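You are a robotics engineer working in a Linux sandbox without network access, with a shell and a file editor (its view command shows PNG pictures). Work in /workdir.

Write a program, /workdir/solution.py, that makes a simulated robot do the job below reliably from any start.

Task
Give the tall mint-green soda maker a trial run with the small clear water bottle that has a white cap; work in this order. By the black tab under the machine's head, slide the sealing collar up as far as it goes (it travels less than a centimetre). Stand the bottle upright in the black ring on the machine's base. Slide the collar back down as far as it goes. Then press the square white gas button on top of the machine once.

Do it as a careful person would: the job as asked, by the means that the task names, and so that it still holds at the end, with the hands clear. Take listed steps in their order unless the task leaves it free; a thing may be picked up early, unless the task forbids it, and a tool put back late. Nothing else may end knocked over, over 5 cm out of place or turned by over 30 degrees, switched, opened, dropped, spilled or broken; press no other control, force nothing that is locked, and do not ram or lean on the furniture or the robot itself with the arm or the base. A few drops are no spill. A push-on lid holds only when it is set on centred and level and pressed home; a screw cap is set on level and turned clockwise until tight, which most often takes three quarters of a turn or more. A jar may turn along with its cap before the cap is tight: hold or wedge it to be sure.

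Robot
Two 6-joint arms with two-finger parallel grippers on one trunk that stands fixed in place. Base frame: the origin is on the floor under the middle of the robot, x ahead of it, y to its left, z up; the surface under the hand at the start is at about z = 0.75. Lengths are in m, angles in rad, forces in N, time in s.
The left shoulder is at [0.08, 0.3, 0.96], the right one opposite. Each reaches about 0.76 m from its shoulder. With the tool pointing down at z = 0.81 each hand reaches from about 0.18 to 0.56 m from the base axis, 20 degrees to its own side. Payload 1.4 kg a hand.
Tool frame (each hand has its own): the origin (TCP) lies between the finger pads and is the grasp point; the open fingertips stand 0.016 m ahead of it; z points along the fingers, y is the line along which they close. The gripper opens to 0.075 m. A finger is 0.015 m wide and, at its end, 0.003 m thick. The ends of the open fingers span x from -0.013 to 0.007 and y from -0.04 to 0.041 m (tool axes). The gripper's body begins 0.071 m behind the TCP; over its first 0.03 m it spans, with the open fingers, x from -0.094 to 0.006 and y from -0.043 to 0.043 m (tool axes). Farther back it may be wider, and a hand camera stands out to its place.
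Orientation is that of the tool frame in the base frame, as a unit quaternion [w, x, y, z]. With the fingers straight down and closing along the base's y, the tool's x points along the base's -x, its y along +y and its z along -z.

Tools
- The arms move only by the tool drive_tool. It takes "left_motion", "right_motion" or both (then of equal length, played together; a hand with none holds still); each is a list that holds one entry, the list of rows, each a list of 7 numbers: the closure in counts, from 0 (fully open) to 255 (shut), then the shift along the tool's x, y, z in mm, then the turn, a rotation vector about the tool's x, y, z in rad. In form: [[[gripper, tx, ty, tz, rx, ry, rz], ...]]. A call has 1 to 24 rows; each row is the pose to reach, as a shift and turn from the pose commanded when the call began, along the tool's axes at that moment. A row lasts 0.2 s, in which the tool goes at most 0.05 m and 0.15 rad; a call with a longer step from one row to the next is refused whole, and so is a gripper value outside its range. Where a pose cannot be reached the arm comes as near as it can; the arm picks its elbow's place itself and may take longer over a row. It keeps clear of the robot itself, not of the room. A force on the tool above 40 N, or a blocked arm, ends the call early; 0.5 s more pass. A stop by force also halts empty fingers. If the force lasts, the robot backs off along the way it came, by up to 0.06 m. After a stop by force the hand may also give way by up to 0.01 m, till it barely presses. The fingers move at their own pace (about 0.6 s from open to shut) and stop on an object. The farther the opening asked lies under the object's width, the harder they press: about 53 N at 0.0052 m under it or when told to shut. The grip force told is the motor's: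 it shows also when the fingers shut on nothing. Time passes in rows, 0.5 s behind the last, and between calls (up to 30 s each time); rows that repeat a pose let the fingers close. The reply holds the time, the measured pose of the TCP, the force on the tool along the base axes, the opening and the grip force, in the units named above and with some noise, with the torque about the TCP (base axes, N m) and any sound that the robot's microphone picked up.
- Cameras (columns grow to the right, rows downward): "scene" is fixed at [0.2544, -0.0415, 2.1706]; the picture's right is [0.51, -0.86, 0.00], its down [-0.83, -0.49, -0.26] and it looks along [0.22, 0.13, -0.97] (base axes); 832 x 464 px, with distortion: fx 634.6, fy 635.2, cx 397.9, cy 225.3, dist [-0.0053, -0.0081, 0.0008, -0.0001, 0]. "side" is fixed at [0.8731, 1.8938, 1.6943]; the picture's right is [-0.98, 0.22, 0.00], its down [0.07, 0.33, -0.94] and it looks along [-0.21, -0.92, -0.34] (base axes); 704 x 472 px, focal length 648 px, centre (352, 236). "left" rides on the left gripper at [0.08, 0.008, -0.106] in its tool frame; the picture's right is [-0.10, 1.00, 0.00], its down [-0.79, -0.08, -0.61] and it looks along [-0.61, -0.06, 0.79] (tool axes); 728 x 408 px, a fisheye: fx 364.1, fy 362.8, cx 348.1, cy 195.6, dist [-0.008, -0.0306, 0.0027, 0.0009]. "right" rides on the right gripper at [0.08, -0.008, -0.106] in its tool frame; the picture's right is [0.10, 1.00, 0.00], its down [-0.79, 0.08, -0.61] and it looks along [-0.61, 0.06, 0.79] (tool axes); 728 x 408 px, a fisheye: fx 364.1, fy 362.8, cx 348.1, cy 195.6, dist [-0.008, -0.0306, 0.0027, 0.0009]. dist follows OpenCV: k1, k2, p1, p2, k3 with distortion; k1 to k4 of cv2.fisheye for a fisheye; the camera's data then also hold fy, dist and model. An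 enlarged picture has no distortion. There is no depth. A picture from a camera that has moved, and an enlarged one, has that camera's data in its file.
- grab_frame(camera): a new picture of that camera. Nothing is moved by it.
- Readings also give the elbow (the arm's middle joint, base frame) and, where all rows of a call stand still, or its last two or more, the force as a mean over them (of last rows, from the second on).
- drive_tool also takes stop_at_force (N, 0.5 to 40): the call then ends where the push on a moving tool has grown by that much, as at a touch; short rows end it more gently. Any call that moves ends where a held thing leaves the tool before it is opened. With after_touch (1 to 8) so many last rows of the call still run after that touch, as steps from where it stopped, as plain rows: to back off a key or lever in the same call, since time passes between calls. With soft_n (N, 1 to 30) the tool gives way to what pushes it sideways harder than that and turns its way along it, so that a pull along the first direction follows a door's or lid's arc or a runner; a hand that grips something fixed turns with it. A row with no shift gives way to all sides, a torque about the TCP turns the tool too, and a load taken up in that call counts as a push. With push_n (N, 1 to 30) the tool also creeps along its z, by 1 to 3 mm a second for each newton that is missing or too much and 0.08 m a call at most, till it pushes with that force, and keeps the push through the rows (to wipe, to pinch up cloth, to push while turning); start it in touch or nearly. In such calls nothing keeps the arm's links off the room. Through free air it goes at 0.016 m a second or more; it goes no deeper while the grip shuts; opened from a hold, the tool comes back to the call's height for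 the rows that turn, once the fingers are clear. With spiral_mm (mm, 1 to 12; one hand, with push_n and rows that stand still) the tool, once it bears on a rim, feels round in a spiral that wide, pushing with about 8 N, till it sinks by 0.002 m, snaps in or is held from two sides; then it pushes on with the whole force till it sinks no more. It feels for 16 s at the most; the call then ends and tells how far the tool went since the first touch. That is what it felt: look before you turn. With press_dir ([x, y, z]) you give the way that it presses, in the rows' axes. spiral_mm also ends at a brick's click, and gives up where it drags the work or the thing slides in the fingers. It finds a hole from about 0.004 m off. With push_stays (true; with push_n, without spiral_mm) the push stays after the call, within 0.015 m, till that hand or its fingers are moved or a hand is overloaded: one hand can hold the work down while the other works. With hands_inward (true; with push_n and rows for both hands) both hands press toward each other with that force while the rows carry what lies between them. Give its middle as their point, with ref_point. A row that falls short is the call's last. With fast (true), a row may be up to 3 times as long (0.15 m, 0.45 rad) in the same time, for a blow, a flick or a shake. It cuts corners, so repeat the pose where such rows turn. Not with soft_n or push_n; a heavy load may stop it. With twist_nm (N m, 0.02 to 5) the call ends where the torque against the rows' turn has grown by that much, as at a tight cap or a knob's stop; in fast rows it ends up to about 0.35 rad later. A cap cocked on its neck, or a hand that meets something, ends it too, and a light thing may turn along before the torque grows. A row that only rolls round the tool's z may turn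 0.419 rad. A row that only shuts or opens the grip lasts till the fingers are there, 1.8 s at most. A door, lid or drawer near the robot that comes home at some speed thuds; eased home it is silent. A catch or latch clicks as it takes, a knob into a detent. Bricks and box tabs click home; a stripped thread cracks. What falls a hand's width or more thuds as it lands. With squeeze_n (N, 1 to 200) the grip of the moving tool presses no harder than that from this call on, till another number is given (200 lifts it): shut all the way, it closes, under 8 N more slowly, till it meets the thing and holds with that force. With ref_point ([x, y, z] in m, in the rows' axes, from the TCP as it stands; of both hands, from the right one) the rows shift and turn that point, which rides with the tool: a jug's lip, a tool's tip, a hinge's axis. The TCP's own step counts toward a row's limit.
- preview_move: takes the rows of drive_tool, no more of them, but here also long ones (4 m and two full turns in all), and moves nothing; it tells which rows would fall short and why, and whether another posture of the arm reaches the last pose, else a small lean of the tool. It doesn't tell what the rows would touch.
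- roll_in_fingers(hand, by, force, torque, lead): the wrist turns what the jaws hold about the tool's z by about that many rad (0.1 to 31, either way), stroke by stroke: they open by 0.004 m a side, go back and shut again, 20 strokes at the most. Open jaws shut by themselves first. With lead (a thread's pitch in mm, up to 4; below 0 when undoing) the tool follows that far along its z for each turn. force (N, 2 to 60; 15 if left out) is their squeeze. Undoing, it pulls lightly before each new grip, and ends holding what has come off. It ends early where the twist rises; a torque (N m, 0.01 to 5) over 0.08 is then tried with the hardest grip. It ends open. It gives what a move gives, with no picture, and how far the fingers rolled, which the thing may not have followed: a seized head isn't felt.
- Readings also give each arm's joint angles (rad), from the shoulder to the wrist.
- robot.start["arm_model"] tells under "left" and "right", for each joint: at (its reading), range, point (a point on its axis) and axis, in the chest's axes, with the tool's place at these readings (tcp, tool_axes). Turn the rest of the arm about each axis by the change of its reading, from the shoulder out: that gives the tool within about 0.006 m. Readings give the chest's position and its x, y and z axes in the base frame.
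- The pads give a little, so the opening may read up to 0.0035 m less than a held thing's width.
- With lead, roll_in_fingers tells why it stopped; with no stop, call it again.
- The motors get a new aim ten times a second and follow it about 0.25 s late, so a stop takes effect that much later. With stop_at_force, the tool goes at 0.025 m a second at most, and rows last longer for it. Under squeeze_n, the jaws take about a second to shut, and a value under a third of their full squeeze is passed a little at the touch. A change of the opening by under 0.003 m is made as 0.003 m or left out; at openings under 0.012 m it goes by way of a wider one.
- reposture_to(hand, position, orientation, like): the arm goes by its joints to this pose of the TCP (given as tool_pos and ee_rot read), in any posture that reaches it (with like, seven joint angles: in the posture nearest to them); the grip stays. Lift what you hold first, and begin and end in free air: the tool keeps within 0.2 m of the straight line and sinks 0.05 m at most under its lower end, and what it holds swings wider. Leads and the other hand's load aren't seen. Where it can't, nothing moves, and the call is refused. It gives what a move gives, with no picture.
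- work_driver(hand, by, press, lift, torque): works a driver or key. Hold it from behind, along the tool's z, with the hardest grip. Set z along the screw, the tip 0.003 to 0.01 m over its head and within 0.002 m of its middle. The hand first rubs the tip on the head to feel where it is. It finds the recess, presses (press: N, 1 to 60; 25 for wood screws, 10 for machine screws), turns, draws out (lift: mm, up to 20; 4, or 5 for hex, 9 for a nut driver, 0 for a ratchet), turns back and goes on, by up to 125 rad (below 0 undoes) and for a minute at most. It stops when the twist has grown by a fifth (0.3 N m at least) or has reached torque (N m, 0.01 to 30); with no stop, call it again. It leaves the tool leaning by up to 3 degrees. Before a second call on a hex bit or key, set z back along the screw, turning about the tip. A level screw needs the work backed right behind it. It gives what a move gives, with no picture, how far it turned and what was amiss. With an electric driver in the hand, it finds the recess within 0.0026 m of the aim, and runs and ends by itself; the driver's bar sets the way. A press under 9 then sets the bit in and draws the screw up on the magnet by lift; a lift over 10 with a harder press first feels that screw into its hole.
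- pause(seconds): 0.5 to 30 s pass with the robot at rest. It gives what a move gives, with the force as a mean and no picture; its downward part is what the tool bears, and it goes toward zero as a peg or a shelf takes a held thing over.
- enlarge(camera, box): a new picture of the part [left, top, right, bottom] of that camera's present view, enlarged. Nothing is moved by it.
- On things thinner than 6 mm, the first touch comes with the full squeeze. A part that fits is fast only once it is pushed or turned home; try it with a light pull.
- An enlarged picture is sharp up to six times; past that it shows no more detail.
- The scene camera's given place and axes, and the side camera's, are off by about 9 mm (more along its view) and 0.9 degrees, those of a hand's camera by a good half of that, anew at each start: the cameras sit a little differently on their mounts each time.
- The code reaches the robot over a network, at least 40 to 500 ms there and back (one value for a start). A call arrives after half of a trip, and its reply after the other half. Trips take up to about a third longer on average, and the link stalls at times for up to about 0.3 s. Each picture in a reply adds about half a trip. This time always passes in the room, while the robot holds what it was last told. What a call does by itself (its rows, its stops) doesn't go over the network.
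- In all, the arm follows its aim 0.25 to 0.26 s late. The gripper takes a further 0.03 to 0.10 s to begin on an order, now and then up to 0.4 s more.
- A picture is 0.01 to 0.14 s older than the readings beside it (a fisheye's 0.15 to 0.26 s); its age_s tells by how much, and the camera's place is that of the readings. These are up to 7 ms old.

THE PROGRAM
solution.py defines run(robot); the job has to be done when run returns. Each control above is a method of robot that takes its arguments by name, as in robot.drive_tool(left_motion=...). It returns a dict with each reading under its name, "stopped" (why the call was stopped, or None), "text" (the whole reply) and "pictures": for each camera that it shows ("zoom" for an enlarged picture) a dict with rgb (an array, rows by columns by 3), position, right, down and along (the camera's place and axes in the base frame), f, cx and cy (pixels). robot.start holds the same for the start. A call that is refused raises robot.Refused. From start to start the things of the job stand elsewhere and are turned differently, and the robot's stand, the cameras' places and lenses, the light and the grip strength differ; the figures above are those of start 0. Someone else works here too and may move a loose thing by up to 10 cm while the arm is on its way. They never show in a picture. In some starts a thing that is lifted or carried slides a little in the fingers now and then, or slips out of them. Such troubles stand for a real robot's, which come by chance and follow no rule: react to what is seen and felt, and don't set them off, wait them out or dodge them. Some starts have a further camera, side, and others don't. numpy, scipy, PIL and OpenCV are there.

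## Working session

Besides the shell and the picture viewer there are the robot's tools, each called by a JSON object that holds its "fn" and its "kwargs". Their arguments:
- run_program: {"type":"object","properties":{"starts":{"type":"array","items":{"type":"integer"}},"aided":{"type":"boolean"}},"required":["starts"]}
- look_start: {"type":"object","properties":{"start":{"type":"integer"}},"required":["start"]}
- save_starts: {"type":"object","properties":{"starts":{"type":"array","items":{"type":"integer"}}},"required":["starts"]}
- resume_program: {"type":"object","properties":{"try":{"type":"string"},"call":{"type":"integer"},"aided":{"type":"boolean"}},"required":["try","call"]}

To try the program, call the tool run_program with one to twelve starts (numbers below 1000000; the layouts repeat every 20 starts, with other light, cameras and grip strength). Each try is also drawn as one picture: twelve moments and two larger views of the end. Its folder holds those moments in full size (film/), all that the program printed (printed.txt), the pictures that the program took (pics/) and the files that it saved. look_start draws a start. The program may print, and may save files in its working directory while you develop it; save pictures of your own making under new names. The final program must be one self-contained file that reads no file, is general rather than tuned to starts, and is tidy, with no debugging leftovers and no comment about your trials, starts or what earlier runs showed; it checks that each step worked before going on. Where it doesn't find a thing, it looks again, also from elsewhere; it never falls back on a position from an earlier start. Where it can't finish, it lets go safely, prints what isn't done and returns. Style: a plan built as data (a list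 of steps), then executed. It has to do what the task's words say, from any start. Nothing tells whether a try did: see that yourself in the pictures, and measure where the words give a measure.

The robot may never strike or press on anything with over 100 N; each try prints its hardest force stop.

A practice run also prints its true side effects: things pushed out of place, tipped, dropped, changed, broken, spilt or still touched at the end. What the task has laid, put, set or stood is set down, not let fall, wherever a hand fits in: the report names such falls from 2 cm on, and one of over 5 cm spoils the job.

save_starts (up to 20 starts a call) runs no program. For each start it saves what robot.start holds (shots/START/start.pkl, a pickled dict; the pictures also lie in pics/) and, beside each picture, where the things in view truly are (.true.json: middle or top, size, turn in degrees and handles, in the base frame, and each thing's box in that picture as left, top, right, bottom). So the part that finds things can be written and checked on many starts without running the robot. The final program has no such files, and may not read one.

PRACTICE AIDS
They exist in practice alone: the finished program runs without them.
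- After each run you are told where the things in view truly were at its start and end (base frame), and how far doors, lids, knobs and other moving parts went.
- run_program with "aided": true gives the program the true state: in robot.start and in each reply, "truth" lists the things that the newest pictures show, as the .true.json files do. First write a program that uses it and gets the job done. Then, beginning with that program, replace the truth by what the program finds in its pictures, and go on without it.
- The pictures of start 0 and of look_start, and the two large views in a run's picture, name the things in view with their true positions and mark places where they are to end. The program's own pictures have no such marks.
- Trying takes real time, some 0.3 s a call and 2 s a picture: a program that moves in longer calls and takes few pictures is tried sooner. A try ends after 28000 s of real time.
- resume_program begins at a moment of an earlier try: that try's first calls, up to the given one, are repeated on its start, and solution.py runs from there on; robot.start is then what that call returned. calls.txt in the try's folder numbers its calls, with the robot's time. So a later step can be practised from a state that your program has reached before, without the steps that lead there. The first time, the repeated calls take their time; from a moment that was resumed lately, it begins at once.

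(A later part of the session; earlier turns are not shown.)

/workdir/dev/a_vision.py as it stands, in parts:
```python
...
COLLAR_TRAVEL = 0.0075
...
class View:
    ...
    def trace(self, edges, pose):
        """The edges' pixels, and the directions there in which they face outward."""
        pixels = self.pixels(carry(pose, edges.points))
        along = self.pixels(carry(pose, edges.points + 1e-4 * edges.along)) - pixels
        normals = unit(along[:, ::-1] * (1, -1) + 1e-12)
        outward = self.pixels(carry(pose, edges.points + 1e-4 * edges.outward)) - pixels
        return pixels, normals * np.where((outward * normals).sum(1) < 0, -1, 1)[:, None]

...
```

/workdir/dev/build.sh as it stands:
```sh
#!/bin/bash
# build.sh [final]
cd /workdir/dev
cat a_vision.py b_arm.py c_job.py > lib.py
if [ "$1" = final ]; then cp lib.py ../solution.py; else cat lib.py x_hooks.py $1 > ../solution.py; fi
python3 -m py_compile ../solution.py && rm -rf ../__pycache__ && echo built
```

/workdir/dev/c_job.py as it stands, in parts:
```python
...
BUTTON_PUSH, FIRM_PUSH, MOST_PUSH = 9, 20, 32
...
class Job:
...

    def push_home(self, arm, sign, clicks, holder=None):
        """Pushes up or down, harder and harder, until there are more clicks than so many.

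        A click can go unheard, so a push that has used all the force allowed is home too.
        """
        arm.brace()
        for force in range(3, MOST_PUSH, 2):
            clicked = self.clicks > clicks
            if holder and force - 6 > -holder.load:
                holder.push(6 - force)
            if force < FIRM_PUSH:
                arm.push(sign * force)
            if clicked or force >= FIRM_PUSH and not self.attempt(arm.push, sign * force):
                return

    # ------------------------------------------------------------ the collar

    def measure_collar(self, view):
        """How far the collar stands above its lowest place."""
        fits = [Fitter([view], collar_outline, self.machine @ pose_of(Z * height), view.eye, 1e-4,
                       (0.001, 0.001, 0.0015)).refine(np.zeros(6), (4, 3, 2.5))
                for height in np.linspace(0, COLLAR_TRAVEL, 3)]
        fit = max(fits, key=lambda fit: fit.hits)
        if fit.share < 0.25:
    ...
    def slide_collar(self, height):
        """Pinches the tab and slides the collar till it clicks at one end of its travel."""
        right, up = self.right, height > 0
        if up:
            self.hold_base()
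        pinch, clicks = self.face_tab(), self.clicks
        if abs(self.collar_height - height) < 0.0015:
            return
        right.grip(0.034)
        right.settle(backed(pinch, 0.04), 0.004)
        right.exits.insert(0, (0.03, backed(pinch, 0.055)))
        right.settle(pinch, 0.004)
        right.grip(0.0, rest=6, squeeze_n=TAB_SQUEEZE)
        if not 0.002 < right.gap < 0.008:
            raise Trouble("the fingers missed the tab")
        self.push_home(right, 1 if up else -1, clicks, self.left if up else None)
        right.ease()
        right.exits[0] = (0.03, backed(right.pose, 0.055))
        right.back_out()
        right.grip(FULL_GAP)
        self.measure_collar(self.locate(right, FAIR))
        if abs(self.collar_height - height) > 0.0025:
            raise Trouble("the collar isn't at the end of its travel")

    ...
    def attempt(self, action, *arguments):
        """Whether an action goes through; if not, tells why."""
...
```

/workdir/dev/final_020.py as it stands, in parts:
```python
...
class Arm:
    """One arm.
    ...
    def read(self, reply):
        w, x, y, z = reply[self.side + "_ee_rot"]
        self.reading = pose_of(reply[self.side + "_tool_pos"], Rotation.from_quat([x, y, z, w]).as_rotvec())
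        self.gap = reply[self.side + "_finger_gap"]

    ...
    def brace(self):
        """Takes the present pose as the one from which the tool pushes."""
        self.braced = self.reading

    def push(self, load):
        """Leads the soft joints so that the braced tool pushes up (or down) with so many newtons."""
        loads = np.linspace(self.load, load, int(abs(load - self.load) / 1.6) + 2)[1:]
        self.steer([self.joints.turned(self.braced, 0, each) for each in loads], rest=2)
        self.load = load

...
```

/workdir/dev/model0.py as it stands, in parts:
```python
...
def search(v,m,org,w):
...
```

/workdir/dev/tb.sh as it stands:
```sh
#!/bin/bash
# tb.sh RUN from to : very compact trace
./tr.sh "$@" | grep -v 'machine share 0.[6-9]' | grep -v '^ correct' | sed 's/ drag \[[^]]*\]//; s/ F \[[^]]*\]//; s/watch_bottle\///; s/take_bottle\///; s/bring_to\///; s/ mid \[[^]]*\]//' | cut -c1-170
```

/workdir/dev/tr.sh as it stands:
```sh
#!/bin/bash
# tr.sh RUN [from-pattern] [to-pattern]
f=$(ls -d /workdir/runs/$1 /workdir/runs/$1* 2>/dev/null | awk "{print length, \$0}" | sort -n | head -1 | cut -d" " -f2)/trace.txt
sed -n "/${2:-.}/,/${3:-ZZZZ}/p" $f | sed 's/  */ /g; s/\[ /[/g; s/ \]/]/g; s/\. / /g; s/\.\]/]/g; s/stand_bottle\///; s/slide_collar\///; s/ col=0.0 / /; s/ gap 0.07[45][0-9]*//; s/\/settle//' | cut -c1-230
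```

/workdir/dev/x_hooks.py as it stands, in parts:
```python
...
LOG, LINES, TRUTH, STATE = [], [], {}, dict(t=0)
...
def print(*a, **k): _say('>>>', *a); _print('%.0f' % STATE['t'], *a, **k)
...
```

{"fn": "resume_program", "kwargs": {"try": "020_start107", "call": 55, "aided": true}}

```text
start 107: the program ran to its end; ended at 57 s after 1 calls; force stops 0; side effects: soda maker is still touched; soda maker collar is still touched; picture: runs/023_start107/film.png
truly, at the start (base frame, m): soda maker sealing collar middle [0.586, 0.08, 1.002], slid to 0.0075 (shut 0.0, open 0.008); spring water bottle middle [0.603, -0.239, 0.85], turned 20.0 degrees; soda maker stand top [0.6, 0.08, 0.764], turned -90.0 degrees; soda maker gas button middle [0.61, 0.08, 1.088], slid to -0.0 (shut 0.0, open 0.004); red napkin middle [0.45, -0.4, 0.752], its own corners [[0.526, -0.477, 0.751], [0.527, -0.47, 0.752], [0.521, -0.472, 0.753], [0.52, -0.473, 0.754]], 26% lying open; red napkin middle [0.449, 0.501, 0.75], its own corners [[0.605, 0.343, 0.751], [0.607, 0.644, 0.755], [0.303, 0.653, 0.751], [0.301, 0.351, 0.751]], 100% lying open; chewable vitamin tablet middle [0.72, 0.322, 0.757], turned 90.0 degrees; chewable vitamin tablet middle [0.72, 0.35, 0.757], turned 90.0 degrees; little tablet dish middle [0.72, 0.35, 0.756], turned 90.0 degrees; chewable vitamin tablet middle [0.72, 0.378, 0.757], turned 90.0 degrees; soda maker middle [0.65, 0.08, 0.922], turned -90.0 degrees; sunday pill box lid middle [0.713, 0.486, 0.778], turned to -0.0 degrees (shut 0.0, open 110.0); saturday pill box lid middle [0.713, 0.524, 0.778], turned to -0.0 degrees (shut 0.0, open 110.0); friday pill box lid middle [0.713, 0.562, 0.778], turned to -0.0 degrees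 (shut 0.0, open 110.0); thursday pill box lid middle [0.713, 0.6, 0.778], turned to -0.0 degrees (shut 0.0, open 110.0)
truly, at the end (base frame, m): soda maker sealing collar middle [0.586, 0.08, 1.01], slid to -0.0 (shut 0.0, open 0.008); spring water bottle middle [0.603, -0.239, 0.85], turned 20.0 degrees; soda maker stand top [0.6, 0.08, 0.764], turned -90.0 degrees; soda maker gas button middle [0.61, 0.08, 1.089], slid to -0.0 (shut 0.0, open 0.004); soda maker middle [0.65, 0.08, 0.922], turned -90.0 degrees; chewable vitamin tablet middle [0.72, 0.322, 0.757], turned 90.0 degrees; chewable vitamin tablet middle [0.72, 0.35, 0.757], turned 90.0 degrees; little tablet dish middle [0.72, 0.35, 0.756], turned 90.0 degrees; chewable vitamin tablet middle [0.72, 0.378, 0.757], turned 90.0 degrees; radio volume knob middle [0.881, -0.002, 0.806], turned to 0.0 degrees (shut 0.0, open 270.0); radio tuning knob middle [0.881, -0.049, 0.806], turned to 0.0 degrees (shut 0.0, open 270.0); radio middle [0.932, 0.05, 0.846], turned -90.0 degrees; sunday pill box lid middle [0.713, 0.486, 0.778], turned to -0.0 degrees (shut 0.0, open 110.0); red napkin middle [0.449, 0.501, 0.75], its own corners [[0.605, 0.343, 0.751], [0.607, 0.644, 0.755], [0.303, 0.653, 0.751], [0.301, 0.351, 0.751]], 100% lying open; saturday pill box lid middle [0.713, 0.524, 0.778], turned to -0.0 degrees (shut 0.0, open 110.0)
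truly, parts that move: soda maker sealing collar slides from 0 (shut) to 8 (open) mm: 7.5 at the start, -0 to 7.5 on the way, -0 at the end; soda maker gas button slides from 0 (shut) to 4 (open) mm: -0 at the start, -0 to -0 on the way, -0 at the end; sunday pill box lid turns from 0 (shut) to 110 (open) degrees: -0 at the start, -0 to -0 on the way, -0 at the end; saturday pill box lid turns from 0 (shut) to 110 (open) degrees: -0 at the start, -0 to -0 on the way, -0 at the end; friday pill box lid turns from 0 (shut) to 110 (open) degrees: -0 at the start, -0 to -0 on the way, -0 at the end; thursday pill box lid turns from 0 (shut) to 110 (open) degrees: -0 at the start, -0 to -0 on the way, -0 at the end; radio volume knob turns from 0 (shut) to 270 (open) degrees: 0 at the start, 0 to 0 on the way, 0 at the end; radio tuning knob turns from 0 (shut) to 270 (open) degrees: 0 at the start, 0 to 0 on the way, 0 at the end
['time_s: 56.7', 'right_tool_pos: [0.545, 0.0788, 1.0163]', 'right_contact_force: [1.1, 0.3, -10.9]', 'right_mean force: [-0.76, -1.64, -13.5]', 'right_finger_gap: 0.0057', 'right_gripper_force: 56.5', "right joints allow a turn about the tool's z of: [3.491, -0.349]"]
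soda maker sealing collar -0.0 None None
soda maker stand None [0.6, 0.08, 0.764] None
```

{"fn": "resume_program", "kwargs": {"try": "020_start107", "call": 59, "aided": true}}

```text
start 107: the program ran to its end; ended at 61 s after 1 calls; force stops 0; side effects: soda maker is still touched; soda maker collar is still touched; picture: runs/024_start107/film.png
truly, at the start (base frame, m): soda maker sealing collar middle [0.586, 0.08, 1.002], slid to 0.0075 (shut 0.0, open 0.008); spring water bottle middle [0.603, -0.239, 0.85], turned 20.0 degrees; soda maker stand top [0.6, 0.08, 0.764], turned -90.0 degrees; soda maker gas button middle [0.61, 0.08, 1.088], slid to -0.0 (shut 0.0, open 0.004); red napkin middle [0.45, -0.4, 0.752], its own corners [[0.526, -0.477, 0.751], [0.527, -0.47, 0.752], [0.521, -0.472, 0.753], [0.52, -0.473, 0.754]], 26% lying open; red napkin middle [0.449, 0.501, 0.75], its own corners [[0.605, 0.343, 0.751], [0.607, 0.644, 0.755], [0.303, 0.653, 0.751], [0.301, 0.351, 0.751]], 100% lying open; chewable vitamin tablet middle [0.72, 0.322, 0.757], turned 90.0 degrees; chewable vitamin tablet middle [0.72, 0.35, 0.757], turned 90.0 degrees; little tablet dish middle [0.72, 0.35, 0.756], turned 90.0 degrees; chewable vitamin tablet middle [0.72, 0.378, 0.757], turned 90.0 degrees; soda maker middle [0.65, 0.08, 0.922], turned -90.0 degrees; sunday pill box lid middle [0.713, 0.486, 0.778], turned to -0.0 degrees (shut 0.0, open 110.0); saturday pill box lid middle [0.713, 0.524, 0.778], turned to -0.0 degrees (shut 0.0, open 110.0); friday pill box lid middle [0.713, 0.562, 0.778], turned to -0.0 degrees (shut 0.0, open 110.0); thursday pill box lid middle [0.713, 0.6, 0.778], turned to -0.0 degrees (shut 0.0, open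 110.0)
truly, at the end (base frame, m): soda maker sealing collar middle [0.586, 0.08, 1.01], slid to -0.0 (shut 0.0, open 0.008); spring water bottle middle [0.603, -0.239, 0.85], turned 20.0 degrees; soda maker stand top [0.6, 0.08, 0.764], turned -90.0 degrees; soda maker gas button middle [0.61, 0.08, 1.089], slid to -0.0 (shut 0.0, open 0.004); soda maker middle [0.65, 0.08, 0.922], turned -90.0 degrees; chewable vitamin tablet middle [0.72, 0.322, 0.757], turned 90.0 degrees; chewable vitamin tablet middle [0.72, 0.35, 0.757], turned 90.0 degrees; little tablet dish middle [0.72, 0.35, 0.756], turned 90.0 degrees; chewable vitamin tablet middle [0.72, 0.378, 0.757], turned 90.0 degrees; radio volume knob middle [0.881, -0.002, 0.806], turned to 0.0 degrees (shut 0.0, open 270.0); radio tuning knob middle [0.881, -0.049, 0.806], turned to 0.0 degrees (shut 0.0, open 270.0); radio middle [0.932, 0.05, 0.846], turned -90.0 degrees; sunday pill box lid middle [0.713, 0.486, 0.778], turned to -0.0 degrees (shut 0.0, open 110.0); red napkin middle [0.449, 0.501, 0.75], its own corners [[0.605, 0.343, 0.751], [0.607, 0.644, 0.755], [0.303, 0.653, 0.751], [0.301, 0.351, 0.751]], 100% lying open; saturday pill box lid middle [0.713, 0.524, 0.778], turned to -0.0 degrees (shut 0.0, open 110.0)
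truly, parts that move: soda maker sealing collar slides from 0 (shut) to 8 (open) mm: 7.5 at the start, -0 to 7.5 on the way, -0 at the end; soda maker gas button slides from 0 (shut) to 4 (open) mm: -0 at the start, -0 to -0 on the way, -0 at the end; sunday pill box lid turns from 0 (shut) to 110 (open) degrees: -0 at the start, -0 to -0 on the way, -0 at the end; saturday pill box lid turns from 0 (shut) to 110 (open) degrees: -0 at the start, -0 to -0 on the way, -0 at the end; friday pill box lid turns from 0 (shut) to 110 (open) degrees: -0 at the start, -0 to -0 on the way, -0 at the end; thursday pill box lid turns from 0 (shut) to 110 (open) degrees: -0 at the start, -0 to -0 on the way, -0 at the end; radio volume knob turns from 0 (shut) to 270 (open) degrees: 0 at the start, 0 to 0 on the way, 0 at the end; radio tuning knob turns from 0 (shut) to 270 (open) degrees: 0 at the start, 0 to 0 on the way, 0 at the end
['time_s: 60.1', 'right_tool_pos: [0.545, 0.0786, 1.0195]', 'right_contact_force: [-1.3, -1.8, -15.0]', 'right_mean force: [-1.72, -3.11, -15.38]', 'right_finger_gap: 0.0057', 'right_gripper_force: 56.5', "right joints allow a turn about the tool's z of: [3.491, -0.349]"]
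soda maker sealing collar -0.0 None None
soda maker stand None [0.6, 0.08, 0.764] None
```

```bash
cd /workdir && cat > solution.py <<'E'
def run(robot):
    s = robot.start
    print([l for l in s["text"].split("\n") if not l.startswith(("left_", "chest", "right_joint", "right_elbow", "right_ee", "right_ft"))])
E
```

```text
(no output)
```

{"fn": "resume_program", "kwargs": {"try": "020_start107", "call": 57}}

```text
start 107: the program ran to its end; ended at 58 s after 0 calls; force stops 0; side effects: soda maker is still touched; soda maker collar is still touched; picture: runs/025_start107/film.png
truly, at the start (base frame, m): soda maker sealing collar middle [0.586, 0.08, 1.002], slid to 0.0075 (shut 0.0, open 0.008); spring water bottle middle [0.603, -0.239, 0.85], turned 20.0 degrees; soda maker stand top [0.6, 0.08, 0.764], turned -90.0 degrees; soda maker gas button middle [0.61, 0.08, 1.088], slid to -0.0 (shut 0.0, open 0.004); red napkin middle [0.45, -0.4, 0.752], its own corners [[0.526, -0.477, 0.751], [0.527, -0.47, 0.752], [0.521, -0.472, 0.753], [0.52, -0.473, 0.754]], 26% lying open; red napkin middle [0.449, 0.501, 0.75], its own corners [[0.605, 0.343, 0.751], [0.607, 0.644, 0.755], [0.303, 0.653, 0.751], [0.301, 0.351, 0.751]], 100% lying open; chewable vitamin tablet middle [0.72, 0.322, 0.757], turned 90.0 degrees; chewable vitamin tablet middle [0.72, 0.35, 0.757], turned 90.0 degrees; little tablet dish middle [0.72, 0.35, 0.756], turned 90.0 degrees; chewable vitamin tablet middle [0.72, 0.378, 0.757], turned 90.0 degrees; soda maker middle [0.65, 0.08, 0.922], turned -90.0 degrees; sunday pill box lid middle [0.713, 0.486, 0.778], turned to -0.0 degrees (shut 0.0, open 110.0); saturday pill box lid middle [0.713, 0.524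, 0.778], turned to -0.0 degrees (shut 0.0, open 110.0); friday pill box lid middle [0.713, 0.562, 0.778], turned to -0.0 degrees (shut 0.0, open 110.0); thursday pill box lid middle [0.713, 0.6, 0.778], turned to -0.0 degrees (shut 0.0, open 110.0)
truly, at the end (base frame, m): soda maker sealing collar middle [0.586, 0.08, 1.01], slid to -0.0 (shut 0.0, open 0.008); spring water bottle middle [0.603, -0.239, 0.85], turned 20.0 degrees; soda maker stand top [0.6, 0.08, 0.764], turned -90.0 degrees; soda maker gas button middle [0.61, 0.08, 1.089], slid to -0.0 (shut 0.0, open 0.004); soda maker middle [0.65, 0.08, 0.922], turned -90.0 degrees; chewable vitamin tablet middle [0.72, 0.322, 0.757], turned 90.0 degrees; chewable vitamin tablet middle [0.72, 0.35, 0.757], turned 90.0 degrees; little tablet dish middle [0.72, 0.35, 0.756], turned 90.0 degrees; chewable vitamin tablet middle [0.72, 0.378, 0.757], turned 90.0 degrees; radio volume knob middle [0.881, -0.002, 0.806], turned to 0.0 degrees (shut 0.0, open 270.0); radio tuning knob middle [0.881, -0.049, 0.806], turned to 0.0 degrees (shut 0.0, open 270.0); radio middle [0.932, 0.05, 0.846], turned -90.0 degrees; sunday pill box lid middle [0.713, 0.486, 0.778], turned to -0.0 degrees (shut 0.0, open 110.0); red napkin middle [0.449, 0.501, 0.75], its own corners [[0.605, 0.343, 0.751], [0.607, 0.644, 0.755], [0.303, 0.653, 0.751], [0.301, 0.351, 0.751]], 100% lying open; saturday pill box lid middle [0.713, 0.524, 0.778], turned to -0.0 degrees (shut 0.0, open 110.0)
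truly, parts that move: soda maker sealing collar slides from 0 (shut) to 8 (open) mm: 7.5 at the start, -0 to 7.5 on the way, -0 at the end; soda maker gas button slides from 0 (shut) to 4 (open) mm: -0 at the start, -0 to -0 on the way, -0 at the end; sunday pill box lid turns from 0 (shut) to 110 (open) degrees: -0 at the start, -0 to -0 on the way, -0 at the end; saturday pill box lid turns from 0 (shut) to 110 (open) degrees: -0 at the start, -0 to -0 on the way, -0 at the end; friday pill box lid turns from 0 (shut) to 110 (open) degrees: -0 at the start, -0 to -0 on the way, -0 at the end; thursday pill box lid turns from 0 (shut) to 110 (open) degrees: -0 at the start, -0 to -0 on the way, -0 at the end; radio volume knob turns from 0 (shut) to 270 (open) degrees: 0 at the start, 0 to 0 on the way, 0 at the end; radio tuning knob turns from 0 (shut) to 270 (open) degrees: 0 at the start, 0 to 0 on the way, 0 at the end
['time_s: 58.4', 'right_tool_pos: [0.545, 0.0788, 1.0188]', 'right_contact_force: [-1.5, -1.5, -13.1]', 'right_mean force: [-0.31, -1.1, -13.16]', 'right_finger_gap: 0.0057', 'right_gripper_force: 56.5', "left joints allow a turn about the tool's z of: [1.92, -1.047]"]
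```

{"fn": "resume_program", "kwargs": {"try": "021_start107", "call": 55}}

```text
start 107: the program ran to its end; ended at 58 s after 0 calls; force stops 0; side effects: soda maker is still touched; soda maker collar is still touched; picture: runs/026_start107/film.png
truly, at the start (base frame, m): soda maker sealing collar middle [0.586, 0.08, 1.002], slid to 0.0075 (shut 0.0, open 0.008); spring water bottle middle [0.603, -0.239, 0.85], turned 20.0 degrees; soda maker stand top [0.6, 0.08, 0.764], turned -90.0 degrees; soda maker gas button middle [0.61, 0.08, 1.088], slid to -0.0 (shut 0.0, open 0.004); red napkin middle [0.45, -0.4, 0.752], its own corners [[0.526, -0.477, 0.751], [0.527, -0.47, 0.752], [0.521, -0.472, 0.753], [0.52, -0.473, 0.754]], 26% lying open; red napkin middle [0.449, 0.501, 0.75], its own corners [[0.605, 0.343, 0.751], [0.607, 0.644, 0.755], [0.303, 0.653, 0.751], [0.301, 0.351, 0.751]], 100% lying open; chewable vitamin tablet middle [0.72, 0.322, 0.757], turned 90.0 degrees; chewable vitamin tablet middle [0.72, 0.35, 0.757], turned 90.0 degrees; little tablet dish middle [0.72, 0.35, 0.756], turned 90.0 degrees; chewable vitamin tablet middle [0.72, 0.378, 0.757], turned 90.0 degrees; soda maker middle [0.65, 0.08, 0.922], turned -90.0 degrees; sunday pill box lid middle [0.713, 0.486, 0.778], turned to -0.0 degrees (shut 0.0, open 110.0); saturday pill box lid middle [0.713, 0.524, 0.778], turned to -0.0 degrees (shut 0.0, open 110.0); friday pill box lid middle [0.713, 0.562, 0.778], turned to -0.0 degrees (shut 0.0, open 110.0); thursday pill box lid middle [0.713, 0.6, 0.778], turned to -0.0 degrees (shut 0.0, open 110.0)
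truly, at the end (base frame, m): soda maker sealing collar middle [0.586, 0.08, 1.01], slid to -0.0 (shut 0.0, open 0.008); spring water bottle middle [0.603, -0.239, 0.85], turned 20.0 degrees; soda maker stand top [0.6, 0.08, 0.764], turned -90.0 degrees; soda maker gas button middle [0.61, 0.08, 1.089], slid to -0.0 (shut 0.0, open 0.004); soda maker middle [0.65, 0.08, 0.922], turned -90.0 degrees; chewable vitamin tablet middle [0.72, 0.322, 0.757], turned 90.0 degrees; chewable vitamin tablet middle [0.72, 0.35, 0.757], turned 90.0 degrees; little tablet dish middle [0.72, 0.35, 0.756], turned 90.0 degrees; radio volume knob middle [0.881, -0.002, 0.806], turned to 0.0 degrees (shut 0.0, open 270.0); chewable vitamin tablet middle [0.72, 0.378, 0.757], turned 90.0 degrees; radio tuning knob middle [0.881, -0.049, 0.806], turned to 0.0 degrees (shut 0.0, open 270.0); radio middle [0.932, 0.05, 0.846], turned -90.0 degrees; sunday pill box lid middle [0.713, 0.486, 0.778], turned to -0.0 degrees (shut 0.0, open 110.0); red napkin middle [0.449, 0.501, 0.75], its own corners [[0.605, 0.343, 0.751], [0.607, 0.644, 0.755], [0.303, 0.653, 0.751], [0.301, 0.351, 0.751]], 100% lying open; saturday pill box lid middle [0.713, 0.524, 0.778], turned to -0.0 degrees (shut 0.0, open 110.0)
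truly, parts that move: soda maker sealing collar slides from 0 (shut) to 8 (open) mm: 7.5 at the start, -0 to 7.5 on the way, -0 at the end; soda maker gas button slides from 0 (shut) to 4 (open) mm: -0 at the start, -0 to -0 on the way, -0 at the end; sunday pill box lid turns from 0 (shut) to 110 (open) degrees: -0 at the start, -0 to -0 on the way, -0 at the end; saturday pill box lid turns from 0 (shut) to 110 (open) degrees: -0 at the start, -0 to -0 on the way, -0 at the end; friday pill box lid turns from 0 (shut) to 110 (open) degrees: -0 at the start, -0 to -0 on the way, -0 at the end; thursday pill box lid turns from 0 (shut) to 110 (open) degrees: -0 at the start, -0 to -0 on the way, -0 at the end; radio volume knob turns from 0 (shut) to 270 (open) degrees: 0 at the start, 0 to 0 on the way, 0 at the end; radio tuning knob turns from 0 (shut) to 270 (open) degrees: 0 at the start, 0 to 0 on the way, 0 at the end
['time_s: 58.0', 'right_tool_pos: [0.5457, 0.0789, 1.0188]', 'right_contact_force: [-1.6, -1.8, -12.9]', 'right_mean force: [-2.26, -3.1, -13.77]', 'right_finger_gap: 0.0057', 'right_gripper_force: 56.5', "right joints allow a turn about the tool's z of: [3.491, -0.349]", 'heard: click']
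```

```bash
cd /workdir/dev && cp final_020.py ../solution.py && python3 - <<'E'
s=open('c_job.py').read()
old=s[s.index("    def push_home("):s.index("    # ------------------------------------------------------------ the collar")]
new='''    def push_home(self, arm, sign, clicks, holder=None, snap=np.inf):
        """Pushes up or down, harder and harder, until there are more clicks than so many.

        A click can go unheard, so the push also ends where the tool snaps on by so much, or at the most force allowed.
        """
        arm.brace()
        heights = [arm.reading[2, 3]] * 2
        for force in range(3, MOST_PUSH, 2):
            heights.append(arm.reading[2, 3])
            home = self.clicks > clicks or sign * (heights[-1] - heights[-3]) > snap
            if holder and force - 6 > -holder.load:
                holder.push(6 - force)
            if force < FIRM_PUSH:
                arm.push(sign * force)
            if home or force >= FIRM_PUSH and not self.attempt(arm.push, sign * force):
                return

'''
s=s.replace(old,new)
old2="self.push_home(right, 1 if up else -1, clicks, self.left if up else None)"
assert old2 in s
s=s.replace(old2,"self.push_home(right, 1 if up else -1, clicks, self.left if up else None, 0.85 * COLLAR_TRAVEL)")
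open('c_job.py','w').write(s)
E
grep -n "COLLAR_TRAVEL *=\|COLLAR_TRAVEL," a_vision.py | head -3
# largest two-step rise without a snap, and smallest with one, in all traces so far
python3 - <<'E'
import glob,re
no,yes=[],[]
for f in glob.glob('/workdir/runs/0*/trace.txt'):
    seq=[];cols=[]
    def flush():
        if len(seq)>0:
            h=[0,0]+seq; c=[cols[0]]*2+cols
            for i in range(2,len(h)):
                d=abs(h[i]-h[i-2]); dc=abs(c[i]-c[i-2])
                if dc<1: no.append((round(d,1),f[14:26]))
                elif dc>6: yes.append((round(d,1),f[14:26]))
    for l in open(f):
        if re.search(r' r (slide_collar/)?push_home push',l) or ' r slide_collar/push_home push' in l:
            m=re.search(r'rise (\S+)',l); c=re.search(r'col=(\S+)',l)
            if m and c: seq.append(float(m.group(1))); cols.append(float(c.group(1)))
        elif ' r ' in l and l.startswith('#'):
            flush(); seq=[];cols=[]
print(len(no),sorted(no)[-8:]); print(len(yes),sorted(yes)[:8])
E
cat > y_fake3.py <<'E'

_call = Arm.call
def _call2(self, control, **a):
    before = self.clicks
    r = _call(self, control, **a)
    if STATE['job'].clicks_before_button is None or STATE.get('deaf'): self.clicks = before
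    return r
Arm.call = _call2
E
./build.sh y_fake3.py; awk 'length>120' c_job.py
```

```text
31:COLLAR_TRAVEL = 0.0075
288 [(3.0, '021_start105'), (3.1, '017_start23/'), (3.1, '017_start23/'), (3.2, '016_start17/'), (3.2, '017_start49/'), (3.3, '017_start23/'), (3.4, '016_start17/'), (3.5, '019_start43/')]
82 [(7.1, '017_start33/'), (7.2, '016_start18/'), (7.4, '016_start12/'), (7.4, '016_start20/'), (7.5, '018_start44/'), (7.6, '016_start20/'), (7.6, '017_start22/'), (7.6, '017_start33/')]
built
```

```bash
cd /workdir/dev && sed -i 's/0.85 \* COLLAR_TRAVEL/0.7 * COLLAR_TRAVEL/' c_job.py && ./build.sh y_fake3.py
```

```text
built
```

{"fn": "run_program", "kwargs": {"starts": [107,102], "aided": true}}

```text
start 107: the program ran to its end; ended at 250 s after 230 calls; force stops 0; side effects: none; picture: runs/027_start107/film.png
truly, at the start (base frame, m): soda maker sealing collar middle [0.586, 0.08, 1.002], slid to 0.0075 (shut 0.0, open 0.008); spring water bottle middle [0.603, -0.239, 0.85], turned 20.0 degrees; soda maker stand top [0.6, 0.08, 0.764], turned -90.0 degrees; soda maker gas button middle [0.61, 0.08, 1.088], slid to -0.0 (shut 0.0, open 0.004); red napkin middle [0.45, -0.4, 0.752], its own corners [[0.526, -0.477, 0.751], [0.527, -0.47, 0.752], [0.521, -0.472, 0.753], [0.52, -0.473, 0.754]], 26% lying open; red napkin middle [0.449, 0.501, 0.75], its own corners [[0.605, 0.343, 0.751], [0.607, 0.644, 0.755], [0.303, 0.653, 0.751], [0.301, 0.351, 0.751]], 100% lying open; chewable vitamin tablet middle [0.72, 0.322, 0.757], turned 90.0 degrees; chewable vitamin tablet middle [0.72, 0.35, 0.757], turned 90.0 degrees; little tablet dish middle [0.72, 0.35, 0.756], turned 90.0 degrees; chewable vitamin tablet middle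 [0.72, 0.378, 0.757], turned 90.0 degrees; soda maker middle [0.65, 0.08, 0.922], turned -90.0 degrees; sunday pill box lid middle [0.713, 0.486, 0.778], turned to -0.0 degrees (shut 0.0, open 110.0); saturday pill box lid middle [0.713, 0.524, 0.778], turned to -0.0 degrees (shut 0.0, open 110.0); friday pill box lid middle [0.713, 0.562, 0.778], turned to -0.0 degrees (shut 0.0, open 110.0); thursday pill box lid middle [0.713, 0.6, 0.778], turned to -0.0 degrees (shut 0.0, open 110.0)
truly, at the end (base frame, m): soda maker sealing collar middle [0.586, 0.08, 1.002], slid to 0.0075 (shut 0.0, open 0.008); spring water bottle middle [0.599, 0.082, 0.864], turned 72.0 degrees; soda maker stand top [0.6, 0.08, 0.764], turned -90.0 degrees; soda maker gas button middle [0.61, 0.08, 1.089], slid to -0.0 (shut 0.0, open 0.004); red napkin middle [0.45, -0.4, 0.752], its own corners [[0.526, -0.477, 0.751], [0.527, -0.47, 0.752], [0.521, -0.472, 0.753], [0.52, -0.473, 0.754]], 26% lying open; red napkin middle [0.449, 0.501, 0.75], its own corners [[0.605, 0.343, 0.751], [0.607, 0.644, 0.755], [0.303, 0.653, 0.751], [0.301, 0.351, 0.751]], 100% lying open; soda maker middle [0.65, 0.08, 0.922], turned -90.0 degrees
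truly, parts that move: soda maker sealing collar slides from 0 (shut) to 8 (open) mm: 7.5 at the start, -0 to 7.5 on the way, 7.5 at the end; soda maker gas button slides from 0 (shut) to 4 (open) mm: -0 at the start, -0 to 4 on the way, -0 at the end; sunday pill box lid turns from 0 (shut) to 110 (open) degrees: -0 at the start, -0 to -0 on the way, -0 at the end; saturday pill box lid turns from 0 (shut) to 110 (open) degrees: -0 at the start, -0 to -0 on the way, -0 at the end; friday pill box lid turns from 0 (shut) to 110 (open) degrees: -0 at the start, -0 to -0 on the way, -0 at the end; thursday pill box lid turns from 0 (shut) to 110 (open) degrees: -0 at the start, -0 to -0 on the way, -0 at the end; radio volume knob turns from 0 (shut) to 270 (open) degrees: 0 at the start, 0 to 0 on the way, 0 at the end; radio tuning knob turns from 0 (shut) to 270 (open) degrees: 0 at the start, 0 to 0 on the way, 0 at the end
7 Done: find the soda maker
99 Done: slide the collar up
166 Done: stand the bottle in the ring
214 Done: slide the collar down
250 Done: press the gas button

start 102: the program ran to its end; ended at 244 s after 234 calls; force stops 0; side effects: none; picture: runs/027_start102/film.png
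truly, at the start (base frame, m): soda maker sealing collar middle [0.636, 0.08, 1.002], slid to 0.0075 (shut 0.0, open 0.008); spring water bottle middle [0.775, -0.11, 0.85], turned 69.0 degrees; soda maker stand top [0.65, 0.08, 0.764], turned -90.0 degrees; soda maker gas button middle [0.66, 0.08, 1.088], slid to -0.0 (shut 0.0, open 0.004); red napkin middle [0.5, -0.4, 0.752], its own corners [[0.576, -0.477, 0.751], [0.577, -0.47, 0.752], [0.571, -0.472, 0.753], [0.57, -0.473, 0.754]], 26% lying open; red napkin middle [0.499, 0.501, 0.75], its own corners [[0.655, 0.343, 0.751], [0.657, 0.644, 0.755], [0.353, 0.653, 0.751], [0.351, 0.351, 0.751]], 100% lying open; chewable vitamin tablet middle [0.77, 0.322, 0.757], turned 90.0 degrees; soda maker middle [0.7, 0.08, 0.922], turned -90.0 degrees; chewable vitamin tablet middle [0.77, 0.35, 0.757], turned 90.0 degrees; little tablet dish middle [0.77, 0.35, 0.756], turned 90.0 degrees; chewable vitamin tablet middle [0.77, 0.378, 0.757], turned 90.0 degrees; sunday pill box lid middle [0.763, 0.486, 0.778], turned to -0.0 degrees (shut 0.0, open 110.0); saturday pill box lid middle [0.763, 0.524, 0.778], turned to -0.0 degrees (shut 0.0, open 110.0)
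truly, at the end (base frame, m): soda maker sealing collar middle [0.636, 0.08, 1.002], slid to 0.0075 (shut 0.0, open 0.008); spring water bottle middle [0.647, 0.084, 0.864], turned 115.0 degrees; soda maker stand top [0.65, 0.08, 0.764], turned -90.0 degrees; soda maker gas button middle [0.66, 0.08, 1.089], slid to -0.0 (shut 0.0, open 0.004); red napkin middle [0.5, -0.4, 0.752], its own corners [[0.576, -0.477, 0.751], [0.577, -0.47, 0.752], [0.571, -0.472, 0.753], [0.57, -0.473, 0.754]], 26% lying open; red napkin middle [0.499, 0.501, 0.75], its own corners [[0.655, 0.343, 0.751], [0.657, 0.644, 0.755], [0.353, 0.653, 0.751], [0.351, 0.351, 0.751]], 100% lying open
truly, parts that move: soda maker sealing collar slides from 0 (shut) to 8 (open) mm: 7.5 at the start, -0 to 7.5 on the way, 7.5 at the end; soda maker gas button slides from 0 (shut) to 4 (open) mm: -0 at the start, -0 to 4 on the way, -0 at the end; sunday pill box lid turns from 0 (shut) to 110 (open) degrees: -0 at the start, -0 to -0 on the way, -0 at the end; saturday pill box lid turns from 0 (shut) to 110 (open) degrees: -0 at the start, -0 to -0 on the way, -0 at the end; friday pill box lid turns from 0 (shut) to 110 (open) degrees: -0 at the start, -0 to -0 on the way, -0 at the end; thursday pill box lid turns from 0 (shut) to 110 (open) degrees: -0 at the start, -0 to -0 on the way, -0 at the end; radio volume knob turns from 0 (shut) to 270 (open) degrees: 0 at the start, 0 to 0 on the way, 0 at the end; radio tuning knob turns from 0 (shut) to 270 (open) degrees: 0 at the start, 0 to 0 on the way, 0 at the end
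7 Done: find the soda maker
98 Done: slide the collar up
165 Done: stand the bottle in the ring
211 Done: slide the collar down
244 Done: press the gas button
```

```bash
cd /workdir/dev && for s in 107 102; do echo == $s; ./tb.sh 027_start$s | grep " r push_home\|click\| collar " | cut -c1-110 | sed 's/gap.*col/col/; s/ B=.*//' ; done; ./build.sh final; awk 'length>120' ../solution.py; python3 -m pyflakes ../solution.py 2>&1 | head; md5sum ../solution.py
```

```text
== 107
 collar -0.3 col=7.5
#42 47 r push_home push [-59.7 1.1 241.4] load 3.0 rise 1.5 col=7.4
#44 49 r push_home push [-59.7 0.7 242.4] load 5.0 rise 2.5 col=7.4
#46 50 r push_home push [-59.8 0.6 242.7] load 7.0 rise 2.8 col=7.3
#48 52 r push_home push [-59.4 0.1 243.3] load 9.0 rise 3.4 col=7.3
#50 54 r push_home push [-59.8 -0 244.2] load 11.0 rise 4.3 col=7.2
#54 57 r push_home push [-59.2 -0.9 245.3] load 13.0 rise 5.4 col=7.1
#58 61 r push_home push [-59.7 -0.6 245.9] load 15.0 rise 6.0 col=7.0
 !! drive_tool ['heard: click']
#62 64 r push_home push [-59.5 -1 253.3] load 17.0 rise 13.5 col=-0.0
#66 68 r push_home push [-59.7 -1.3 253.7] load 19.0 rise 13.9 col=-0.0
 collar 7.5
>>> Done: slide the collar up
 collar 7.0
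#173 185 r push_home push [-59.9 1.5 245.6] load -3.0 rise -0.6 col=0.2
#175 187 r push_home push [-60 2.1 244.9] load -5.0 rise -1.3 col=0.2
#177 189 r push_home push [-60 2.3 244.3] load -7.0 rise -1.9 col=0.2
#179 191 r push_home push [-60.2 2.6 243.6] load -9.0 rise -2.6 col=0.3
#181 192 r push_home push [-60.1 3.3 242.6] load -11.0 rise -3.6 col=0.3
#183 194 r push_home push [-60.3 3.8 241.9] load -13.0 rise -4.4 col=0.4
 !! drive_tool ['heard: click']
#185 196 r push_home push [-60.6 3.8 233.9] load -15.0 rise -12.4 col=7.5
#187 198 r push_home push [-60.4 3.9 233.3] load -17.0 rise -13.0 col=7.5
 collar -0.5 col=7.5
>>> Done: slide the collar down
 !! drive_tool ['heard: click']
== 102
 collar 0.0 col=7.5
#44 45 r push_home push [-60.5 1.2 240.8] load 3.0 rise 1.4 col=7.4
#46 47 r push_home push [-60.4 1.2 241.3] load 5.0 rise 1.9 col=7.4
#48 48 r push_home push [-60.7 1.2 242.4] load 7.0 rise 3.0 col=7.4
#50 50 r push_home push [-60.1 0.4 243.2] load 9.0 rise 3.8 col=7.4
#52 52 r push_home push [-59.9 0.2 244] load 11.0 rise 4.6 col=7.3
#56 55 r push_home push [-59.8 -0.2 244.9] load 13.0 rise 5.5 col=7.2
#60 58 r push_home push [-59.5 -0.6 246.2] load 15.0 rise 6.8 col=7.1
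#64 62 r push_home push [-59.4 -0.7 246.6] load 17.0 rise 7.2 col=7.0
 !! drive_tool ['heard: click']
#68 65 r push_home push [-59.8 -0.8 254.1] load 19.0 rise 14.6 col=-0.0
 collar 7.4
>>> Done: slide the collar up
 collar 7.2
#179 183 r push_home push [-60.7 1.8 245.4] load -3.0 rise -0.6 col=0.3
#181 184 r push_home push [-60.8 2.1 244.3] load -5.0 rise -1.7 col=0.3
#183 186 r push_home push [-60.7 2.1 243.8] load -7.0 rise -2.2 col=0.3
#185 188 r push_home push [-60.1 2.1 242.6] load -9.0 rise -3.3 col=0.4
#187 189 r push_home push [-60.5 2.9 242] load -11.0 rise -3.9 col=0.4
#189 191 r push_home push [-60.5 2.6 240.8] load -13.0 rise -5.1 col=0.5
 !! drive_tool ['heard: click']
#191 193 r push_home push [-60.4 2.7 233.2] load -15.0 rise -12.7 col=7.5
#193 194 r push_home push [-60.7 3.3 232.5] load -17.0 rise -13.3 col=7.5
 collar -0.5 col=7.5
>>> Done: slide the collar down
 !! drive_tool ['heard: click']
built
python3.13: No module named pyflakes
e15f202c14b94b815ef8e2c398fb4c5f  ../solution.py
```

{"fn": "run_program", "kwargs": {"starts": [112,113,114,115,116,117,118,119,4520,73021,250142,918263]}}

```text
start 112: the program ran to its end; ended at 270 s after 227 calls; force stops 0; side effects: none; picture: runs/028_start112/film.png
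truly, at the start (base frame, m): soda maker sealing collar middle [0.536, 0.08, 1.002], slid to 0.0075 (shut 0.0, open 0.008); spring water bottle middle [0.656, -0.094, 0.85], turned 104.0 degrees; soda maker stand top [0.55, 0.08, 0.764], turned -90.0 degrees; soda maker gas button middle [0.56, 0.08, 1.088], slid to -0.0 (shut 0.0, open 0.004); red napkin middle [0.4, -0.4, 0.752], its own corners [[0.476, -0.477, 0.751], [0.477, -0.47, 0.752], [0.471, -0.472, 0.753], [0.47, -0.473, 0.754]], 26% lying open; red napkin middle [0.399, 0.501, 0.75], its own corners [[0.555, 0.343, 0.751], [0.557, 0.644, 0.755], [0.253, 0.653, 0.751], [0.251, 0.351, 0.751]], 100% lying open; chewable vitamin tablet middle [0.67, 0.322, 0.757], turned 90.0 degrees; chewable vitamin tablet middle [0.67, 0.35, 0.757], turned 90.0 degrees; little tablet dish middle [0.67, 0.35, 0.756], turned 90.0 degrees; chewable vitamin tablet middle [0.67, 0.378, 0.757], turned 90.0 degrees; soda maker middle [0.6, 0.08, 0.922], turned -90.0 degrees; sunday pill box lid middle [0.663, 0.486, 0.778], turned to -0.0 degrees (shut 0.0, open 110.0); saturday pill box lid middle [0.663, 0.524, 0.778], turned to -0.0 degrees (shut 0.0, open 110.0); friday pill box lid middle [0.663, 0.562, 0.778], turned to -0.0 degrees (shut 0.0, open 110.0); thursday pill box lid middle [0.663, 0.6, 0.778], turned to -0.0 degrees (shut 0.0, open 110.0); weekly pill box middle [0.67, 0.6, 0.763], turned -90.0 degrees
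truly, at the end (base frame, m): soda maker sealing collar middle [0.536, 0.08, 1.002], slid to 0.0075 (shut 0.0, open 0.008); spring water bottle middle [0.548, 0.082, 0.864], turned 145.0 degrees; soda maker stand top [0.55, 0.08, 0.764], turned -90.0 degrees; soda maker gas button middle [0.56, 0.08, 1.089], slid to -0.0 (shut 0.0, open 0.004); red napkin middle [0.4, -0.4, 0.752], its own corners [[0.476, -0.477, 0.751], [0.477, -0.47, 0.752], [0.471, -0.472, 0.753], [0.47, -0.473, 0.754]], 26% lying open; red napkin middle [0.399, 0.501, 0.75], its own corners [[0.555, 0.343, 0.751], [0.557, 0.644, 0.755], [0.253, 0.653, 0.751], [0.251, 0.351, 0.751]], 100% lying open; soda maker middle [0.6, 0.08, 0.922], turned -90.0 degrees; chewable vitamin tablet middle [0.67, 0.322, 0.757], turned 90.0 degrees; chewable vitamin tablet middle [0.67, 0.35, 0.757], turned 90.0 degrees; little tablet dish middle [0.67, 0.35, 0.756], turned 90.0 degrees; chewable vitamin tablet middle [0.67, 0.378, 0.757], turned 90.0 degrees
truly, parts that move: soda maker sealing collar slides from 0 (shut) to 8 (open) mm: 7.5 at the start, -0 to 7.5 on the way, 7.5 at the end; soda maker gas button slides from 0 (shut) to 4 (open) mm: -0 at the start, -0 to 4 on the way, -0 at the end; sunday pill box lid turns from 0 (shut) to 110 (open) degrees: -0 at the start, -0 to -0 on the way, -0 at the end; saturday pill box lid turns from 0 (shut) to 110 (open) degrees: -0 at the start, -0 to -0 on the way, -0 at the end; friday pill box lid turns from 0 (shut) to 110 (open) degrees: -0 at the start, -0 to -0 on the way, -0 at the end; thursday pill box lid turns from 0 (shut) to 110 (open) degrees: -0 at the start, -0 to -0 on the way, -0 at the end; radio volume knob turns from 0 (shut) to 270 (open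) degrees: 0 at the start, 0 to 0 on the way, 0 at the end; radio tuning knob turns from 0 (shut) to 270 (open) degrees: 0 at the start, 0 to 0 on the way, 0 at the end
Done: find the soda maker
Done: slide the collar up
Done: stand the bottle in the ring
Done: slide the collar down
Done: press the gas button

start 113: the program ran to its end; ended at 209 s after 230 calls; force stops 0; side effects: none; picture: runs/028_start113/film.png
truly, at the start (base frame, m): soda maker sealing collar middle [0.536, 0.03, 1.002], slid to 0.0075 (shut 0.0, open 0.008); spring water bottle middle [0.529, -0.179, 0.85], turned -10.0 degrees; soda maker stand top [0.55, 0.03, 0.764], turned -90.0 degrees; soda maker gas button middle [0.56, 0.03, 1.088], slid to -0.0 (shut 0.0, open 0.004); red napkin middle [0.4, -0.45, 0.752], its own corners [[0.476, -0.527, 0.751], [0.477, -0.52, 0.752], [0.471, -0.522, 0.753], [0.47, -0.523, 0.754]], 26% lying open; red napkin middle [0.399, 0.451, 0.75], its own corners [[0.555, 0.293, 0.751], [0.557, 0.594, 0.755], [0.253, 0.603, 0.751], [0.251, 0.301, 0.751]], 100% lying open; chewable vitamin tablet middle [0.67, 0.3, 0.757], turned 90.0 degrees; chewable vitamin tablet middle [0.67, 0.328, 0.757], turned 90.0 degrees; chewable vitamin tablet middle [0.67, 0.272, 0.757], turned 90.0 degrees; little tablet dish middle [0.67, 0.3, 0.756], turned 90.0 degrees; sunday pill box lid middle [0.663, 0.436, 0.778], turned to -0.0 degrees (shut 0.0, open 110.0); saturday pill box lid middle [0.663, 0.474, 0.778], turned to -0.0 degrees (shut 0.0, open 110.0); friday pill box lid middle [0.663, 0.512, 0.778], turned to -0.0 degrees (shut 0.0, open 110.0); soda maker middle [0.6, 0.03, 0.922], turned -90.0 degrees; thursday pill box lid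 middle [0.663, 0.55, 0.778], turned to -0.0 degrees (shut 0.0, open 110.0); weekly pill box middle [0.67, 0.55, 0.763], turned -90.0 degrees
truly, at the end (base frame, m): soda maker sealing collar middle [0.536, 0.03, 1.002], slid to 0.0075 (shut 0.0, open 0.008); spring water bottle middle [0.552, 0.032, 0.864], turned 36.0 degrees; soda maker stand top [0.55, 0.03, 0.764], turned -90.0 degrees; soda maker gas button middle [0.56, 0.03, 1.089], slid to -0.0 (shut 0.0, open 0.004); red napkin middle [0.399, 0.451, 0.75], its own corners [[0.555, 0.293, 0.751], [0.557, 0.594, 0.755], [0.253, 0.603, 0.751], [0.251, 0.301, 0.751]], 100% lying open; red napkin middle [0.4, -0.45, 0.752], its own corners [[0.476, -0.527, 0.751], [0.477, -0.52, 0.752], [0.471, -0.522, 0.753], [0.47, -0.523, 0.754]], 26% lying open; soda maker middle [0.6, 0.03, 0.922], turned -90.0 degrees; chewable vitamin tablet middle [0.67, 0.3, 0.757], turned 90.0 degrees; chewable vitamin tablet middle [0.67, 0.328, 0.757], turned 90.0 degrees; chewable vitamin tablet middle [0.67, 0.272, 0.757], turned 90.0 degrees; little tablet dish middle [0.67, 0.3, 0.756], turned 90.0 degrees; sunday pill box lid middle [0.663, 0.436, 0.778], turned to -0.0 degrees (shut 0.0, open 110.0)
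truly, parts that move: soda maker sealing collar slides from 0 (shut) to 8 (open) mm: 7.5 at the start, -0 to 7.5 on the way, 7.5 at the end; soda maker gas button slides from 0 (shut) to 4 (open) mm: -0 at the start, -0 to 4 on the way, -0 at the end; sunday pill box lid turns from 0 (shut) to 110 (open) degrees: -0 at the start, -0 to -0 on the way, -0 at the end; saturday pill box lid turns from 0 (shut) to 110 (open) degrees: -0 at the start, -0 to -0 on the way, -0 at the end; friday pill box lid turns from 0 (shut) to 110 (open) degrees: -0 at the start, -0 to -0 on the way, -0 at the end; thursday pill box lid turns from 0 (shut) to 110 (open) degrees: -0 at the start, -0 to -0 on the way, -0 at the end; radio volume knob turns from 0 (shut) to 270 (open) degrees: 0 at the start, 0 to 0 on the way, 0 at the end; radio tuning knob turns from 0 (shut) to 270 (open) degrees: 0 at the start, 0 to 0 on the way, 0 at the end
Done: find the soda maker
Done: slide the collar up
Done: stand the bottle in the ring
Done: slide the collar down
Done: press the gas button

start 114: the program ran to its end; ended at 227 s after 232 calls; force stops 0; side effects: none; picture: runs/028_start114/film.png
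truly, at the start (base frame, m): soda maker sealing collar middle [0.536, 0.13, 1.002], slid to 0.0075 (shut 0.0, open 0.008); spring water bottle middle [0.692, -0.069, 0.85], turned -60.0 degrees; soda maker stand top [0.55, 0.13, 0.764], turned -90.0 degrees; soda maker gas button middle [0.56, 0.13, 1.088], slid to -0.0 (shut 0.0, open 0.004); red napkin middle [0.4, -0.35, 0.752], its own corners [[0.476, -0.427, 0.751], [0.477, -0.42, 0.752], [0.471, -0.422, 0.753], [0.47, -0.423, 0.754]], 26% lying open; red napkin middle [0.399, 0.551, 0.75], its own corners [[0.555, 0.393, 0.751], [0.557, 0.694, 0.755], [0.253, 0.703, 0.751], [0.251, 0.401, 0.751]], 100% lying open; soda maker middle [0.6, 0.13, 0.922], turned -90.0 degrees; chewable vitamin tablet middle [0.67, 0.372, 0.757], turned 90.0 degrees; chewable vitamin tablet middle [0.67, 0.4, 0.757], turned 90.0 degrees; little tablet dish middle [0.67, 0.4, 0.756], turned 90.0 degrees; chewable vitamin tablet middle [0.67, 0.428, 0.757], turned 90.0 degrees; sunday pill box lid middle [0.663, 0.536, 0.778], turned to -0.0 degrees (shut 0.0, open 110.0); saturday pill box lid middle [0.663, 0.574, 0.778], turned to -0.0 degrees (shut 0.0, open 110.0); friday pill box lid middle [0.663, 0.612, 0.778], turned to -0.0 degrees (shut 0.0, open 110.0)
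truly, at the end (base frame, m): soda maker sealing collar middle [0.536, 0.13, 1.002], slid to 0.0075 (shut 0.0, open 0.008); spring water bottle middle [0.548, 0.132, 0.864], turned -20.0 degrees; soda maker stand top [0.55, 0.13, 0.764], turned -90.0 degrees; soda maker gas button middle [0.56, 0.13, 1.089], slid to -0.0 (shut 0.0, open 0.004); red napkin middle [0.4, -0.35, 0.752], its own corners [[0.476, -0.427, 0.751], [0.477, -0.42, 0.752], [0.471, -0.422, 0.753], [0.47, -0.423, 0.754]], 26% lying open; soda maker middle [0.6, 0.13, 0.922], turned -90.0 degrees; red napkin middle [0.399, 0.551, 0.75], its own corners [[0.555, 0.393, 0.751], [0.557, 0.694, 0.755], [0.253, 0.703, 0.751], [0.251, 0.401, 0.751]], 100% lying open
truly, parts that move: soda maker sealing collar slides from 0 (shut) to 8 (open) mm: 7.5 at the start, -0 to 7.5 on the way, 7.5 at the end; soda maker gas button slides from 0 (shut) to 4 (open) mm: -0 at the start, -0 to 4 on the way, -0 at the end; sunday pill box lid turns from 0 (shut) to 110 (open) degrees: -0 at the start, -0 to -0 on the way, -0 at the end; saturday pill box lid turns from 0 (shut) to 110 (open) degrees: -0 at the start, -0 to -0 on the way, -0 at the end; friday pill box lid turns from 0 (shut) to 110 (open) degrees: -0 at the start, -0 to -0 on the way, -0 at the end; radio volume knob turns from 0 (shut) to 270 (open) degrees: 0 at the start, 0 to 0 on the way, 0 at the end; thursday pill box lid turns from 0 (shut) to 110 (open) degrees: -0 at the start, -0 to -0 on the way, -0 at the end; radio tuning knob turns from 0 (shut) to 270 (open) degrees: 0 at the start, 0 to 0 on the way, 0 at the end
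Done: find the soda maker
Done: slide the collar up
Done: stand the bottle in the ring
Done: slide the collar down
Done: press the gas button

start 115: the program ran to its end; ended at 265 s after 276 calls; force stops 0; side effects: none; picture: runs/028_start115/film.png
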